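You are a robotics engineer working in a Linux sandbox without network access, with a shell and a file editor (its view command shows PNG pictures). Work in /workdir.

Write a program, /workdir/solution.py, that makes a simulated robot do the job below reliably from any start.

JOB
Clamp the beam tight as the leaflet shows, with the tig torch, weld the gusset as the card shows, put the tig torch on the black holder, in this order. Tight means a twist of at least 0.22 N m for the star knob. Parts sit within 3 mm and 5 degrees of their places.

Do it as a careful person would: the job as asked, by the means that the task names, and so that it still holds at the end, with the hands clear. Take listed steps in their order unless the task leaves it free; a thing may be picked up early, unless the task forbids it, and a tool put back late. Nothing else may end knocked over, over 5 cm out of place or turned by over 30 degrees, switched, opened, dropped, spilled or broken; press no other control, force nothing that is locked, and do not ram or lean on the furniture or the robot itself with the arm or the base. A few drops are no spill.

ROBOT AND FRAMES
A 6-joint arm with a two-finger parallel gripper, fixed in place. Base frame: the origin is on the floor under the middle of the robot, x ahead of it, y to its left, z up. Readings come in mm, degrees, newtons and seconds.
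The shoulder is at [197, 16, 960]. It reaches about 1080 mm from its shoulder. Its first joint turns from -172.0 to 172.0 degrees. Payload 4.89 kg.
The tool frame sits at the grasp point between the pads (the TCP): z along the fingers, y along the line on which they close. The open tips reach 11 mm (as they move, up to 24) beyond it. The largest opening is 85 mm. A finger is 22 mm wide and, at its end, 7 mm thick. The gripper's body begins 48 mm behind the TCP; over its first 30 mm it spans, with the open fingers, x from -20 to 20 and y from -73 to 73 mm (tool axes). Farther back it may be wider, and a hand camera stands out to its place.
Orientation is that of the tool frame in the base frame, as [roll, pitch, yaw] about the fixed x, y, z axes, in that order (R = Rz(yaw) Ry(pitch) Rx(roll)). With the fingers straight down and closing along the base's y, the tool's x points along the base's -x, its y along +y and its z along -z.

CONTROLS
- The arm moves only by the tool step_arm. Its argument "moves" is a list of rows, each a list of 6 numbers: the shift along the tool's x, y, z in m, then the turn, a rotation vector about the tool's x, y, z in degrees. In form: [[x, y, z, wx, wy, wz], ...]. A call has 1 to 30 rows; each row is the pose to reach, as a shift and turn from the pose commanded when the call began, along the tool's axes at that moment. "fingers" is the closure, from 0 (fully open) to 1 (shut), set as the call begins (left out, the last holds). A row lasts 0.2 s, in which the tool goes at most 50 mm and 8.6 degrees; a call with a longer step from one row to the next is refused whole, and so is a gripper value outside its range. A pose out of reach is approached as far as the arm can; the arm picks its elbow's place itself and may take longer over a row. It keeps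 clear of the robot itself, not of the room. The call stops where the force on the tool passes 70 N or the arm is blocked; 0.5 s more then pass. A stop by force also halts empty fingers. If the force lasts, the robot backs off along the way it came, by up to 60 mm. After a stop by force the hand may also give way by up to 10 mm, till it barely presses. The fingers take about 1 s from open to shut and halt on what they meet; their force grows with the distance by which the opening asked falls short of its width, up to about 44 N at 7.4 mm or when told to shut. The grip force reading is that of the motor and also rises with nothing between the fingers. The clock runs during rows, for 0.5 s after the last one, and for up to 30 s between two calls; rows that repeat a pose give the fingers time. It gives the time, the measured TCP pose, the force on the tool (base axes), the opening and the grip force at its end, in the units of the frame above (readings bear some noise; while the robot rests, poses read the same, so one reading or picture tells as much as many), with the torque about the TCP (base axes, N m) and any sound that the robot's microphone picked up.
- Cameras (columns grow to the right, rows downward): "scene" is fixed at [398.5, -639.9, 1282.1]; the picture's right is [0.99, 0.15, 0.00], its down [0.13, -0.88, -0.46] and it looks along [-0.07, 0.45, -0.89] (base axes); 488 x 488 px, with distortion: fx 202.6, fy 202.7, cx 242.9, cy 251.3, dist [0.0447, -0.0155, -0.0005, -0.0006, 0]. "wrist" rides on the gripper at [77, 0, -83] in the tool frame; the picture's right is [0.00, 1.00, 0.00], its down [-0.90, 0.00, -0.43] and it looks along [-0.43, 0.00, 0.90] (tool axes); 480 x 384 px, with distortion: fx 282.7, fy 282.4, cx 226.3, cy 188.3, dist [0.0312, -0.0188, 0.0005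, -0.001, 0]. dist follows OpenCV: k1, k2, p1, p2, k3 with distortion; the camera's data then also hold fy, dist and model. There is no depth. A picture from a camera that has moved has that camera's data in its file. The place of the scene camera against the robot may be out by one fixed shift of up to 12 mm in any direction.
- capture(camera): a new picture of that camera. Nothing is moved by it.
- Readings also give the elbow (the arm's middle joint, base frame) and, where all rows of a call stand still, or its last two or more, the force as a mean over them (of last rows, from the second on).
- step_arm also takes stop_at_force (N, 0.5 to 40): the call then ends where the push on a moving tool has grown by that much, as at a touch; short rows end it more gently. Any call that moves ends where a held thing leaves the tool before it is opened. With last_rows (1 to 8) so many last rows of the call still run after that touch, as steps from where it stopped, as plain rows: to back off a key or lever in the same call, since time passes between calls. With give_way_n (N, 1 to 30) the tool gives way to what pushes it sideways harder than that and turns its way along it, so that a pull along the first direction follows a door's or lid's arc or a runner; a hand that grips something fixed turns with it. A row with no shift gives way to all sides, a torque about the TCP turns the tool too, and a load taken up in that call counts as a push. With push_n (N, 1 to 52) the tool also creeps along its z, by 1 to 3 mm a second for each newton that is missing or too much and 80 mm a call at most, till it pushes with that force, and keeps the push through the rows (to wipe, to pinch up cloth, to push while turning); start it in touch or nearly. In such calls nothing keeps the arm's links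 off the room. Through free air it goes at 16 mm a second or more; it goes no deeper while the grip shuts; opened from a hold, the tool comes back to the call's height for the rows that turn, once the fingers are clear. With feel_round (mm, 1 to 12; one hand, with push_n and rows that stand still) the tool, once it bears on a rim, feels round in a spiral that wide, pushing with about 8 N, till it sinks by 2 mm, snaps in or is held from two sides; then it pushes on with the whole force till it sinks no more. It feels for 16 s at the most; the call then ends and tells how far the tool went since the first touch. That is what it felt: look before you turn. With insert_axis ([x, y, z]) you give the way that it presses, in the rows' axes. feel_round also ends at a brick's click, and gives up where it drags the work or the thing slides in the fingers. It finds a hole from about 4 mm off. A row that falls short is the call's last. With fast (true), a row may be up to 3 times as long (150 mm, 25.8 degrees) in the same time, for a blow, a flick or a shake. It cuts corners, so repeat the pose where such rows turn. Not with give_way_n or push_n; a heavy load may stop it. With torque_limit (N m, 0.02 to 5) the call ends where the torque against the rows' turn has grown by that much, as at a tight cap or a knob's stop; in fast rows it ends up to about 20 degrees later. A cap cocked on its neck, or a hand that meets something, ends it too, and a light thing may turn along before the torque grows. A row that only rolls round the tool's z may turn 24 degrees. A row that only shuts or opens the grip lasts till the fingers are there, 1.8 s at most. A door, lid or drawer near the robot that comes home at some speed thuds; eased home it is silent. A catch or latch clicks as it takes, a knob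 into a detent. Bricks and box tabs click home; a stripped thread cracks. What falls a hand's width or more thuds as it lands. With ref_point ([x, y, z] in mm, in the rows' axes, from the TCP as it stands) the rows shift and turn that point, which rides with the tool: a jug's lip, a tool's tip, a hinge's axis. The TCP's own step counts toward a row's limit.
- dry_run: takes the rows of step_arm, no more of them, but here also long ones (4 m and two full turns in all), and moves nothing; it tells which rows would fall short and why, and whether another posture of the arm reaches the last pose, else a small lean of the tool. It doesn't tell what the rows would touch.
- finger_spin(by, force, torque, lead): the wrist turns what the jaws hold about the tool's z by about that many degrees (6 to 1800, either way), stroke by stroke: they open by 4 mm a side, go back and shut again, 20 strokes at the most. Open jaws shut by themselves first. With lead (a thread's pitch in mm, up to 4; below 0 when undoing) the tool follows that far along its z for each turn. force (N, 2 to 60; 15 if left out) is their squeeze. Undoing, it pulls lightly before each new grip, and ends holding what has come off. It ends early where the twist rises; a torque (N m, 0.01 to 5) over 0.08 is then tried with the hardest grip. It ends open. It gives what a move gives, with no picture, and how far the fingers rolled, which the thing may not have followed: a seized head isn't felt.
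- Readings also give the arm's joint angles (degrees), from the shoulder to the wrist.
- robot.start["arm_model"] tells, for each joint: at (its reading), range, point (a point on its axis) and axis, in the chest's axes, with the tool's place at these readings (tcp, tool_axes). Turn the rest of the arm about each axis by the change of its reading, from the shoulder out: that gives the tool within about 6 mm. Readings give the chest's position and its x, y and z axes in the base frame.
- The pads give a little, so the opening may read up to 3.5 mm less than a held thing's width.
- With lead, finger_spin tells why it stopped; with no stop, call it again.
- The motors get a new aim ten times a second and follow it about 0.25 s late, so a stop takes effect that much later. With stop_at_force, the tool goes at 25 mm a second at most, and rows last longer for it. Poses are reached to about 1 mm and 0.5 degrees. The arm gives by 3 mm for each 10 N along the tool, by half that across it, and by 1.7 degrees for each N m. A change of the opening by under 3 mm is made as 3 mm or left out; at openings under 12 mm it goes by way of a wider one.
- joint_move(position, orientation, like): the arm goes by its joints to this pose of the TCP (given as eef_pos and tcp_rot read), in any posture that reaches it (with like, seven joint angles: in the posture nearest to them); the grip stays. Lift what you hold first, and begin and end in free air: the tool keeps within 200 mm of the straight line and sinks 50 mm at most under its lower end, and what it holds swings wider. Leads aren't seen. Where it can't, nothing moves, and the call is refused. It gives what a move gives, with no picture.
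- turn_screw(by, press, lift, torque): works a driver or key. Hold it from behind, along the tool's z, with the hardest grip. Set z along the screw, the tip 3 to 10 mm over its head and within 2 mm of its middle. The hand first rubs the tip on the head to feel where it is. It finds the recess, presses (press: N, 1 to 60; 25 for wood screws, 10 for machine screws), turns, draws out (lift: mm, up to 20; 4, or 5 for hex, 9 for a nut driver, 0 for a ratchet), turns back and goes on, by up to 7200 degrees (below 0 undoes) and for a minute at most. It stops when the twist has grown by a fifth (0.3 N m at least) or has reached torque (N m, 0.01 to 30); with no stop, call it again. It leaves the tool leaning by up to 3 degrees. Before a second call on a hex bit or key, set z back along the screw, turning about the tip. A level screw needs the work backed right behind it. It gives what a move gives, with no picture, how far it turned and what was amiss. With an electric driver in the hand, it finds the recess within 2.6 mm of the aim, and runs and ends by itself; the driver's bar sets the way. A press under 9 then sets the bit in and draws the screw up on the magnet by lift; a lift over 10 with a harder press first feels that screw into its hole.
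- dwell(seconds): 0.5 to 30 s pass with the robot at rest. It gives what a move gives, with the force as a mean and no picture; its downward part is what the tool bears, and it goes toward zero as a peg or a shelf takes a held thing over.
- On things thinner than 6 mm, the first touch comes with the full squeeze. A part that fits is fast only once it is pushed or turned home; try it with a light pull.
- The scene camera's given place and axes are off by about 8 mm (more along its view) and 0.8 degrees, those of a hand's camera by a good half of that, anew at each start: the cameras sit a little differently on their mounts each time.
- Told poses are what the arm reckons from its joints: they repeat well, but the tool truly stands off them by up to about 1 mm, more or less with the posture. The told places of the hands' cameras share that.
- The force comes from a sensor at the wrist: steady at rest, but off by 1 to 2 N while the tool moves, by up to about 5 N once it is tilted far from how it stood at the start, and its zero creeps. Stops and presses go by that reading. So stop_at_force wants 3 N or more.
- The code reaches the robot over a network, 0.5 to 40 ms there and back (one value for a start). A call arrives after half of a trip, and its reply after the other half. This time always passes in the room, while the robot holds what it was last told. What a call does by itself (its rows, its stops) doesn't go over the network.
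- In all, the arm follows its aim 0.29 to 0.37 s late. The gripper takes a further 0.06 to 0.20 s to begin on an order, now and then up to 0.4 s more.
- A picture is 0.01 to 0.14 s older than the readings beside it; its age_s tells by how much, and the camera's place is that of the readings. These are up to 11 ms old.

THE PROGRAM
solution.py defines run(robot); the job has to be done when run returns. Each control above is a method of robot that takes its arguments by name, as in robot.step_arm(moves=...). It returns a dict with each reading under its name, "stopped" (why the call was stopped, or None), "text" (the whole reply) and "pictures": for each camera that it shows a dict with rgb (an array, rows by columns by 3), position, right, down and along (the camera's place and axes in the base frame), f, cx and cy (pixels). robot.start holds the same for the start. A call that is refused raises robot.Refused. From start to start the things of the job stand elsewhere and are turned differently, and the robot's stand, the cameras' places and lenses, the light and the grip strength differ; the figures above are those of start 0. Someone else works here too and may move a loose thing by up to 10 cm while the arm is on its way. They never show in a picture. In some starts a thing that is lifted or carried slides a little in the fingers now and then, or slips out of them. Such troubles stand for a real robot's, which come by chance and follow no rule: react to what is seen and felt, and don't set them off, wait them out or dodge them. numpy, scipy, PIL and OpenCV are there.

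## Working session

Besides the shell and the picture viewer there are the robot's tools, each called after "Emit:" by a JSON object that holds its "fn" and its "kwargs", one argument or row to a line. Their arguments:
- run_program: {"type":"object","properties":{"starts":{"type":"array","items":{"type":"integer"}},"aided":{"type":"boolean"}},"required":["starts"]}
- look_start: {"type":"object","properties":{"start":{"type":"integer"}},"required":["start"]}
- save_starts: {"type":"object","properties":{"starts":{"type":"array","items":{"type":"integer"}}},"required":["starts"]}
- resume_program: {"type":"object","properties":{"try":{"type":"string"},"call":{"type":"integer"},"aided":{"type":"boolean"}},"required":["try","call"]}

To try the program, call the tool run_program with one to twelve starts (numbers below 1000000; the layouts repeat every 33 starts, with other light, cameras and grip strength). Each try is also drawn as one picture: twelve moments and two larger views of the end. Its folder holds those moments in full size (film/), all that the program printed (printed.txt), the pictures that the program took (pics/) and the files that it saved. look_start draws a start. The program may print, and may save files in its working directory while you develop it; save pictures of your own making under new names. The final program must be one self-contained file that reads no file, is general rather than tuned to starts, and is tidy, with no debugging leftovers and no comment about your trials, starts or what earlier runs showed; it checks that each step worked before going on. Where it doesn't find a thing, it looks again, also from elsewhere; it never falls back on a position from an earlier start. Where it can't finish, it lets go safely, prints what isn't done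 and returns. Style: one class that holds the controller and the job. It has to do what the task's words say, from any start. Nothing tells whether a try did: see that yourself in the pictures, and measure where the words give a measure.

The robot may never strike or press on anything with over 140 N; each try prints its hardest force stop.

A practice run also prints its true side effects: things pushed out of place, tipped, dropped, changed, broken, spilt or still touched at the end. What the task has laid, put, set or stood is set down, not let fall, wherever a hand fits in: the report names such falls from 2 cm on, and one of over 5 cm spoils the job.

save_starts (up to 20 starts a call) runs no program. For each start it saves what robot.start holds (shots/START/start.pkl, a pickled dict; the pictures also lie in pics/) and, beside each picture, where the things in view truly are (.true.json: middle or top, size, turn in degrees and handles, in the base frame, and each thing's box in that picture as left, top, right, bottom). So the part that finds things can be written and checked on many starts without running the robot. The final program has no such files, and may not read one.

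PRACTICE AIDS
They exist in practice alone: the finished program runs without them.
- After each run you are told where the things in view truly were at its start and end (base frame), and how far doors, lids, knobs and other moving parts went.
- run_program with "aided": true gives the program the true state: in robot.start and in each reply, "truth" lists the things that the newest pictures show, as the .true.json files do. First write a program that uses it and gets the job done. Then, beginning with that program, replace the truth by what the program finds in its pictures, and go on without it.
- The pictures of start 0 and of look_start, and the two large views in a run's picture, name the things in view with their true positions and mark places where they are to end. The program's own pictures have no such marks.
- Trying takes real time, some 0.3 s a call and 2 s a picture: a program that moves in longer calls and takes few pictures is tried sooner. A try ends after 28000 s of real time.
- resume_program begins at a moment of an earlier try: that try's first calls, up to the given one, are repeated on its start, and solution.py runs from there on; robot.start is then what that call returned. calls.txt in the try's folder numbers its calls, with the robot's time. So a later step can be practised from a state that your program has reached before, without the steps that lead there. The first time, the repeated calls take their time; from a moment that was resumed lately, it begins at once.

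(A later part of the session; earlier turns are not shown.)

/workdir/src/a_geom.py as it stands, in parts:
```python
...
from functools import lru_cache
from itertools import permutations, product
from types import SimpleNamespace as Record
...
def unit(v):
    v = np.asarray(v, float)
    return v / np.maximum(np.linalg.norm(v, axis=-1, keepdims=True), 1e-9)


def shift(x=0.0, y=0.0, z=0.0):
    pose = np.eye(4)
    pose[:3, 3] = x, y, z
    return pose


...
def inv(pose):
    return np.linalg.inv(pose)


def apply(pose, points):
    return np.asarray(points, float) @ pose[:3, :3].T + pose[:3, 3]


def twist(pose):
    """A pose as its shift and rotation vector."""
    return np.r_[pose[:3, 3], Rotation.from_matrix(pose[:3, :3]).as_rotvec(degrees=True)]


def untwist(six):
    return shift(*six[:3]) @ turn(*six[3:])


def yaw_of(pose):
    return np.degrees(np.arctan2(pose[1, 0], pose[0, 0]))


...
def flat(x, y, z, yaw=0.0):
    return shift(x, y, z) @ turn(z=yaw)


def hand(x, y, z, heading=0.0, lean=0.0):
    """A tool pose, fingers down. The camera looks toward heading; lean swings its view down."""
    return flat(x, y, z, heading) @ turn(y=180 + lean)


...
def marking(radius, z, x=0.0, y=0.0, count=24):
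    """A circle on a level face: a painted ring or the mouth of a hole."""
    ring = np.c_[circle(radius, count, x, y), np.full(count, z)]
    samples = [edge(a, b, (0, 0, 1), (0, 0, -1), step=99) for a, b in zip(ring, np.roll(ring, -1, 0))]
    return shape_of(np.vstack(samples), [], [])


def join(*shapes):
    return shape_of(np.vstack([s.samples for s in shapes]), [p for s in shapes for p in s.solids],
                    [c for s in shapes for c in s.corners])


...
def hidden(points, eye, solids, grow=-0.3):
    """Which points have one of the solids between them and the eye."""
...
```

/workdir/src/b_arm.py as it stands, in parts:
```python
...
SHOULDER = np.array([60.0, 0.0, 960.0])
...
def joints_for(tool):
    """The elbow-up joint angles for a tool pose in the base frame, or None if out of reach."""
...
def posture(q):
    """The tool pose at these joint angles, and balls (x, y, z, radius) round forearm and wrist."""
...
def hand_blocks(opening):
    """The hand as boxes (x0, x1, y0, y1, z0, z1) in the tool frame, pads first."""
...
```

```bash
cd /workdir
cat > src/c_see.py <<'E'


# --------------------------------------------------------------------------------------- seeing
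# A view holds an undistorted picture, the camera's pose and a mask of what the hand leaves free.


def straightened(picture):
    """The picture without lens distortion, scaled so that its light parts are about 1."""
    f, cx, cy = picture["f"], picture["cx"], picture["cy"]
    lens = np.array([[f, 0, cx], [0, picture.get("fy", f), cy], [0, 0, 1]])
    ideal = np.array([[f, 0, cx], [0, f, cy], [0, 0, 1]])
    rgb = np.asarray(picture["rgb"], np.float32)
    maps = cv2.initUndistortRectifyMap(lens, np.asarray(picture.get("dist", np.zeros(5)), float), None, ideal,
                                       rgb.shape[1::-1], cv2.CV_32FC1)
    image = cv2.remap(rgb, *maps, cv2.INTER_CUBIC, borderMode=cv2.BORDER_REPLICATE)
    return cv2.GaussianBlur(image, (0, 0), 0.6) / np.float32(max(np.percentile(rgb[:220].mean(2), 80), 20))


def pixels(view, local):
    """Where points given in the camera's frame lie in the picture."""
    return local[..., :2] / np.maximum(local[..., 2:], 1.0) * view.f + view.centre


def project(view, points):
    return pixels(view, apply(inv(view.pose), points))


def sample(image, uv, outside=0.0):
    """Reads an image at an array of pixel positions with two or more leading axes."""
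    uv = np.asarray(uv, np.float32)
    values = cv2.remap(image, uv.reshape(len(uv), -1, 2), None, cv2.INTER_LINEAR,
                       borderMode=cv2.BORDER_CONSTANT, borderValue=(outside,) * 3)
    return values.reshape(uv.shape[:-1] + image.shape[2:])


def free_mask(view, margin):
    """1 where the picture shows the room, 0 where it shows the hand and along its border."""
    mask = np.zeros(view.image.shape[:2], np.uint8)
    for block in hand_blocks(view.opening)[:9]:
        corners = project(view, apply(view.tool, list(product(block[:2], block[2:4], block[4:]))))
        cv2.fillConvexPoly(mask, cv2.convexHull(np.clip(corners, -3000, 3000).round().astype(np.int32)), 1)
    mask[[0, -1]] = mask[:, [0, -1]] = 1
    return (cv2.distanceTransform(1 - mask, cv2.DIST_L2, 3) > margin).astype(np.float32)


def level_grid(x0, x1, y0, y1, z, step):
    x, y = np.meshgrid(np.arange(x0, x1, step), np.arange(y0, y1, step), indexing="ij")
    return np.stack([x, y, np.full_like(x, z, dtype=float)], -1)


def peaks(score, floor, spacing, most):
    """The indices of the highest local maxima of a map."""
    tops = np.argwhere((score >= ndimage.maximum_filter(score, spacing)) & (score > floor))
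    return [tuple(t) for t in tops[np.argsort(-score[tuple(tops.T)])][:most]]


def edge_matches(view, shape, relative, blockers, reach):
    """Pairs the shape's visible edge samples with the picture's edges up to reach pixels off."""
    s = shape.samples
    eye = inv(relative)[:3, 3]
    first, second = (((eye - s[:, :3]) * s[:, k:k + 3]).sum(1) > 0 for k in (6, 9))
    outline = first != second
    keep = outline | (first & second & (s[:, 12] == 0))
    s, outline = s[keep], outline[keep]
    local = apply(relative, s[:, :3])
    keep = (sample(view.free, pixels(view, local)[None])[0] > 0.99) & (local[:, 2] > 20)
    keep[keep] = ~hidden(s[keep, :3], eye, shape.solids)
    keep[keep] = ~hidden(apply(view.pose, local[keep]), view.pose[:3, 3], blockers, 0.0)
    s, outline, local = s[keep], outline[keep], local[keep]
    if len(s) < 3:
        return None
    uv = pixels(view, local)
    along = pixels(view, local + s[:, 3:6] @ relative[:3, :3].T) - uv
    length = np.linalg.norm(along, axis=1) * local[:, 2] / view.f
    along = unit(along)
    normal = along[:, ::-1] * [1, -1]
    offsets = np.arange(-reach - 1, reach + 1.01, 0.5)
    line = uv[:, None] + offsets[:, None] * normal[:, None]
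    profile = sum(sample(view.image, line + k * along[:, None]) for k in (-1.2, 0, 1.2)) / 3
    slope = np.linalg.norm(profile[:, 2:] - profile[:, :-2], axis=2)
    before, middle, after = slope[:, :-2], slope[:, 1:-1], slope[:, 2:]
    merit = (middle >= before) * (middle > after) * middle ** 0.6 * np.exp(-(offsets[2:-2] / reach) ** 2)
    best = np.arange(len(s)), merit.argmax(1)
    bend = np.maximum(2 * middle[best] - before[best] - after[best], 1e-6)
    offset = offsets[2:-2][best[1]] + np.clip(0.25 * (after[best] - before[best]) / bend, -0.25, 0.25)
    contrast = (merit[best] > 0) * middle[best] ** 2 / (middle[best] ** 2 + 0.03 ** 2)
    return Record(view=view, points=s[:, :3], normal=normal, goal=(uv * normal).sum(1) + offset, offset=offset,
                  contrast=contrast, share=np.minimum(length, 1) * np.where(outline, 1.0, 0.4))


def fit_edges(views, shape, locate, spread, blockers=(), reaches=(5, 4, 2.5, 1.5, 1.5)):
    """Finds the numbers x that lay the shape, at locate(view, x) in each camera, on the pictures' edges.

    spread is how far each number is expected to stray from 0. Also gives the share of the visible
    edges that the pictures bear out, and how many samples were visible.
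    """
    spread = np.asarray(spread, float)
    x = np.zeros(len(spread))
    for reach in reaches:
        found = [edge_matches(v, shape, locate(v, x), blockers, reach) for v in views]
        found = [m for m in found if m]
        if not found:
            return x, 0.0, 0.0

        def misfit(numbers):
            return np.concatenate([(pixels(m.view, apply(locate(m.view, numbers), m.points)) * m.normal).sum(1) - m.goal
                                   for m in found])

        share = np.concatenate([m.share for m in found])
        trust = share * np.concatenate([m.contrast for m in found])
        start = misfit(x)
        slopes = np.stack([(misfit(x + d) - start) / 0.01 for d in np.diag(0.01 * spread)], 1)
        step = np.zeros(len(x))
        for _ in range(4):
            weight = trust / (1 + ((start + slopes @ step) / (0.35 * reach)) ** 2)
            step = -np.linalg.solve(slopes.T * weight @ slopes + np.eye(len(x)), slopes.T * weight @ start + x / spread)
        x = x + step * spread
    return x, trust @ np.exp(-(start + slopes @ step) ** 2) / share.sum(), share.sum()


def fit_pose(views, shape, pose, spread, blockers=(), reaches=(5, 4, 2.5, 1.5, 1.5)):
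    """Refines a pose; spread gives the leeway of its own three shifts and three turns."""
    loose = np.flatnonzero(spread)
    moved = lambda x: pose @ untwist(np.bincount(loose, x, 6))
    x, support, seen = fit_edges(views, shape, lambda view, x: inv(view.pose) @ moved(x),
                                 np.asarray(spread, float)[loose], blockers, reaches)
    return Record(pose=moved(x), support=support, seen=seen)


def ring_spots(view, middle, reach=420):
    """Where yellow rings with a dark middle lie on the level plane through a point."""
    step = 1.5
    grid = level_grid(middle[0] - reach, middle[0] + reach, middle[1] - reach, middle[1] + reach, middle[2], step)
    uv = project(view, grid)
    level = sample(view.image, uv)
    yellow = level[..., :2].min(2) - 0.6 * level[..., 2]
    radius = np.hypot(*np.mgrid[-10:11, -10:11]) * step
    pattern = np.where(radius < 5.5, -1.0, (radius > 8) & (radius < 11.5)).astype(np.float32)
    score = np.pad(cv2.matchTemplate(yellow, cv2.GaussianBlur(pattern, (0, 0), 1), cv2.TM_CCOEFF_NORMED), 10)
    score *= ndimage.minimum_filter(sample(view.free, uv), 13) > 0.5
    return np.array([grid[p] for p in peaks(score, 0.55, 11, 16)]).reshape(-1, 3)


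def jig_from_spots(spots, eye):
    """The jig pose that puts most holes on the spots, and their number."""
    holes, marks = HOLES @ [1, 1j], spots[:, :2] @ [1, 1j]
    best = (0, 0, None)
    for (i, j), (a, b) in product(combinations(range(len(holes)), 2), permutations(marks, 2)):
        scale = (b - a) / (holes[j] - holes[i])
        if not 0.85 < abs(scale) < 1.15:
            continue
        misses = np.abs((a + scale * (holes - holes[i]))[:, None] - marks)
        hit = misses.min(1) < 3.5
        scale, origin = np.polyfit(holes[hit], marks[misses.argmin(1)[hit]], 1)
        if (hit.sum(), -misses.min(1)[hit].sum()) > best[:2]:
            middle = eye + (np.array([origin.real, origin.imag, spots[0, 2]]) - eye) / abs(scale)
            best = hit.sum(), -misses.min(1)[hit].sum(), flat(*middle, np.angle(scale, deg=True))
    return best[2], best[0]
E
sed -i 's/from itertools import permutations, product/from itertools import combinations, permutations, product/' src/a_geom.py
cat > src/b2_cell.py <<'E'


# ------------------------------------------------------------------------------ the jig and kit

BENCH = -18.0
HOLES = np.array([(50.5, 130), (50.5, -130), (-29.2, 169), (-29.2, -169), (-50.5, 130), (-50.5, -130)])
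RINGS = join(*(marking(radius, 0, x, y) for x, y in HOLES for radius in (8.1, 11.4)))
E
cat > src/d_job0.py <<'E'


class Unfinished(Exception):
    pass


class WeldJob:
    def __init__(self, robot):
        self.robot = robot
        self.reply = robot.start
        self.frame = np.eye(4)
        self.aim = self.tool()
        self.mounts = []
        self.correction = np.eye(4)
        self.margin = 20

    def tool(self):
        pose = shift(*self.reply["eef_pos"])
        pose[:3, :3] = Rotation.from_euler("xyz", self.reply["tcp_rot"], degrees=True).as_matrix()
        return inv(self.frame) @ pose

    def joints(self, pose):
        return joints_for(self.frame @ pose)

    def send(self, poses, **options):
        for first in range(0, len(poses), 20):
            batch = poses[first:first + 20]
            rows = [(twist(inv(self.aim) @ p) * [0.001, 0.001, 0.001, 1, 1, 1]).tolist() for p in batch]
            self.reply = self.robot.step_arm(moves=rows, **options)
            if self.reply["stopped"] or "out of reach" in self.reply["text"]:
                print("stopped", self.reply["text"])
                self.aim = self.tool()
                return False
            self.aim = batch[-1]
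        return True

    def travel(self, goal):
        q0, q1 = joints_for(self.frame @ self.aim), self.joints(goal)
        for count in range(1, 200):
            poses = [self.aim] + [inv(self.frame) @ posture(q0 + (q1 - q0) * k / count)[0] for k in range(1, count + 1)]
            steps = np.array([twist(inv(a) @ b) for a, b in zip(poses, poses[1:])])
            if np.linalg.norm(steps[:, :3], axis=1).max() < 45 and np.linalg.norm(steps[:, 3:], axis=1).max() < 8:
                break
        self.send(poses[1:] + [goal])

    def look(self):
        picture = self.robot.capture(camera="wrist")["pictures"]["wrist"]
        told = shift(*picture["position"])
        told[:3, :3] = Rotation.from_matrix(np.array([picture[k] for k in ("right", "down", "along")]).T).as_matrix()
        told = inv(self.frame) @ told
        self.mounts.append(inv(self.tool()) @ told)
        view = Record(image=straightened(picture), f=picture["f"], centre=np.array([picture["cx"], picture["cy"]]),
                      pose=told @ self.correction, tool=told @ inv(mean_pose(self.mounts)), opening=self.reply["width"])
        view.free = free_mask(view, self.margin)
        return view

    def radial(self, point):
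        """The heading that points from the shoulder to a point."""
        out = np.asarray(point) - apply(inv(self.frame), SHOULDER)
        return np.degrees(np.arctan2(out[1], out[0]))

    def viewpoint(self, point, distance, heading=None, lean=10):
        heading = self.radial(point) if heading is None else heading
        for slant in range(lean, -55, -5):
            pose = hand(*point, heading, slant) @ shift(*(-distance * SIGHT - CAMERA))
            if self.joints(pose @ shift(z=-10)) is not None and self.joints(pose) is not None:
                return pose
        return None

    def find_jig(self):
        bearing = self.radial(self.aim[:3, 3])
        for radius, heading in product((720, 560, 880), sorted((0, -25, 25, -50, 50), key=lambda h: abs(h - bearing))):
            point = apply(flat(SHOULDER[0], 0, 760, heading), (radius, 0, 0))
            for needed in (3, 6):
                self.travel(self.viewpoint(point, 420 if needed == 3 else 380, heading))
                view = self.look()
                jig, count = jig_from_spots(ring_spots(view, point), view.pose[:3, 3])
                print("jig", count, None if jig is None else twist(jig).round(1))
                if count >= 5:
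                    return jig
                if count < needed:
                    break
                point, heading = jig[:3, 3], yaw_of(jig)
        raise Unfinished("the jig wasn't found")

    def move_frame(self, pose):
        self.frame, self.aim = self.frame @ pose, inv(pose) @ self.aim

    def calibrate(self):
        views = []
        for y, heading, lean in ((140, 0, 20), (140, -90, 0), (130, 90, 0), (-130, 90, 0), (-130, -90, 0), (-140, 0, -20)):
            pose = self.viewpoint((-10, y, 0), 215, heading, lean)
            if pose is not None:
                self.travel(pose)
                views.append(self.look())
        split = lambda x: (flat(*x[:4]), untwist(x[4:]))
        x, support, _ = fit_edges(views, RINGS, lambda v, x: inv(v.pose @ split(x)[1]) @ split(x)[0],
                                  [8, 8, 8, 1.5, 5, 5, 6, 0.6, 0.6, 0.6], reaches=(12, 9, 6, 4, 2.5, 1.5, 1.5))
        print("calib", x.round(2), support)
        self.move_frame(split(x)[0])
        self.correction, self.margin = split(x)[1], 3


def mean_pose(poses):
    return poses[0] @ untwist(np.mean([twist(inv(poses[0]) @ p) for p in poses], 0))


CAMERA = np.array([77.0, 0.0, -83.0])
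SIGHT = unit([-0.25, 0.0, 0.97])
E
cat > src/run4.py <<'E'
import pickle
class Dev(WeldJob):
    def __init__(s,robot):
        super().__init__(robot); s.log=[]; s.tag=''
        cap=robot.capture
        class R:
            def __getattr__(_,k): return getattr(robot,k)
            def capture(_,camera):
                o=cap(camera=camera)
                s.log.append(dict(tag=s.tag,pic=o['pictures'][camera],reply={k:v for k,v in s.reply.items() if k not in('pictures','truth')},truth=o.get('truth'),frame=s.frame,corr=s.correction))
                return o
        s.robot=R()
def run(robot):
    np.set_printoptions(suppress=True,linewidth=200)
    a=Dev(robot); a.tag='find'
    a.move_frame(a.find_jig()); a.tag='cal'
    a.calibrate(); a.tag='survey'
    for i,x in enumerate((-180,-20,140)):
        ys=np.linspace(-420,500,7) if i!=1 else np.linspace(-343,423,6)[::-1]
        for y in ys:
            a.travel(a.viewpoint((x,y,BENCH),300)); a.look()
    pickle.dump(a.log,open('log.pkl','wb'))
E
cat src/a_geom.py src/b_arm.py src/b2_cell.py src/c_see.py src/d_job0.py src/run4.py > solution.py
```

```text
(no output)
```

Emit:
{"fn": "run_program", "kwargs": {
  "starts": [31,2]
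}}

```text
start 31: the program ran to its end; ended at 67 s after 58 calls; force stops 0; side effects: none; picture: runs/009_start31/film.png
truly, at the start (base frame, mm): locating pin middle [713.0, -361.0, 762.0], turned -124.0 degrees; locating pin middle [783.0, -518.0, 762.0], turned -160.0 degrees; locating pin middle [600.0, -330.0, 762.0], turned 55.0 degrees; locating pin middle [644.0, -419.0, 762.0], turned -84.0 degrees; locating pin middle [366.0, -524.0, 748.0], turned 42.0 degrees; locating pin middle [442.0, -375.0, 762.0], turned -13.0 degrees; short square tube middle [280.0, -568.0, 752.0], turned -130.0 degrees; flat bar middle [228.0, -762.0, 752.0], turned 39.0 degrees; channel rib middle [528.0, -330.0, 752.0], turned 107.0 degrees; channel rib middle [710.0, -427.0, 752.0], turned -136.0 degrees; gusset middle [492.0, -477.0, 753.0], turned -116.0 degrees; clamp strap middle [280.0, -1003.0, 746.0], turned -51.0 degrees; clamp strap middle [125.0, -998.0, 746.0], turned -164.0 degrees; star knob middle [140.0, -725.0, 752.0], turned 143.0 degrees; star knob middle [183.0, -921.0, 752.0], turned 19.0 degrees; tig torch middle [69.0, -843.0, 805.0], turned -135.0 degrees
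truly, at the end (base frame, mm): locating pin middle [713.0, -361.0, 762.0], turned -124.0 degrees; locating pin middle [783.0, -518.0, 762.0], turned -160.0 degrees; locating pin middle [600.0, -330.0, 762.0], turned 55.0 degrees; locating pin middle [644.0, -419.0, 762.0], turned -84.0 degrees; locating pin middle [366.0, -524.0, 748.0], turned 42.0 degrees; locating pin middle [442.0, -375.0, 762.0], turned -13.0 degrees; short square tube middle [280.0, -568.0, 752.0], turned -130.0 degrees; flat bar middle [228.0, -762.0, 752.0], turned 39.0 degrees; channel rib middle [528.0, -330.0, 752.0], turned 107.0 degrees; channel rib middle [710.0, -427.0, 752.0], turned -136.0 degrees; gusset middle [492.0, -477.0, 753.0], turned -116.0 degrees; clamp strap middle [280.0, -1003.0, 746.0], turned -51.0 degrees; clamp strap middle [125.0, -998.0, 746.0], turned -164.0 degrees; star knob middle [140.0, -725.0, 752.0], turned 143.0 degrees; star knob middle [183.0, -921.0, 752.0], turned 19.0 degrees; tig torch middle [69.0, -843.0, 805.0], turned -135.0 degrees
jig 3 [ 380.  -741.1  750.1    0.     0.   -45.2]
jig 6 [ 381.4 -742.5  752.4    0.     0.   -45.2]
calib [ 3.74  3.98  8.43 -0.28  3.28  4.08 -9.8  -0.78  0.2  -0.  ] 0.42653362339653794

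start 2: the program ran to its end; ended at 70 s after 58 calls; force stops 0; side effects: none; picture: runs/009_start2/film.png
truly, at the start (base frame, mm): locating pin middle [634.0, -91.0, 762.0], turned -95.0 degrees; locating pin middle [745.0, 69.0, 762.0], turned 14.0 degrees; locating pin middle [768.0, 143.0, 762.0], turned -139.0 degrees; locating pin middle [532.0, 8.0, 762.0], turned 43.0 degrees; locating pin middle [867.0, -95.0, 762.0], turned 49.0 degrees; locating pin middle [652.0, -224.0, 749.0], turned -81.0 degrees; short square tube middle [578.0, -192.0, 752.0], turned -85.0 degrees; flat bar middle [625.0, -280.0, 756.0], turned -90.0 degrees; channel rib middle [674.0, 115.0, 752.0], turned -26.0 degrees; channel rib middle [678.0, -25.0, 752.0], turned 139.0 degrees; gusset middle [589.0, 118.0, 753.0], turned -104.0 degrees; clamp strap middle [673.0, -609.0, 746.0], turned -9.0 degrees; clamp strap middle [887.0, -299.0, 746.0], turned 26.0 degrees; star knob middle [541.0, -536.0, 752.0], turned -68.0 degrees; star knob middle [796.0, -643.0, 752.0], turned -167.0 degrees; tig torch middle [595.0, -597.0, 805.0], turned -90.0 degrees
truly, at the end (base frame, mm): locating pin middle [634.0, -91.0, 762.0], turned -95.0 degrees; locating pin middle [745.0, 69.0, 762.0], turned 14.0 degrees; locating pin middle [768.0, 143.0, 762.0], turned -139.0 degrees; locating pin middle [532.0, 8.0, 762.0], turned 43.0 degrees; locating pin middle [867.0, -95.0, 762.0], turned 49.0 degrees; locating pin middle [652.0, -224.0, 749.0], turned -81.0 degrees; short square tube middle [578.0, -192.0, 752.0], turned -85.0 degrees; flat bar middle [625.0, -280.0, 756.0], turned -90.0 degrees; channel rib middle [674.0, 115.0, 752.0], turned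 -26.0 degrees; channel rib middle [678.0, -25.0, 752.0], turned 139.0 degrees; gusset middle [589.0, 118.0, 753.0], turned -104.0 degrees; clamp strap middle [673.0, -609.0, 746.0], turned -9.0 degrees; clamp strap middle [887.0, -299.0, 746.0], turned 26.0 degrees; star knob middle [541.0, -536.0, 752.0], turned -68.0 degrees; star knob middle [796.0, -643.0, 752.0], turned -167.0 degrees; tig torch middle [595.0, -597.0, 805.0], turned -90.0 degrees
jig 3 [ 754.9 -303.8  756.6    0.     0.    -0.3]
jig 6 [ 757.3 -302.9  758.     0.     0.    -0.5]
calib [-3.09  1.87  0.01  0.56  0.32 -2.62  0.62  0.18  0.36 -0.53] 0.5589682608043758
```

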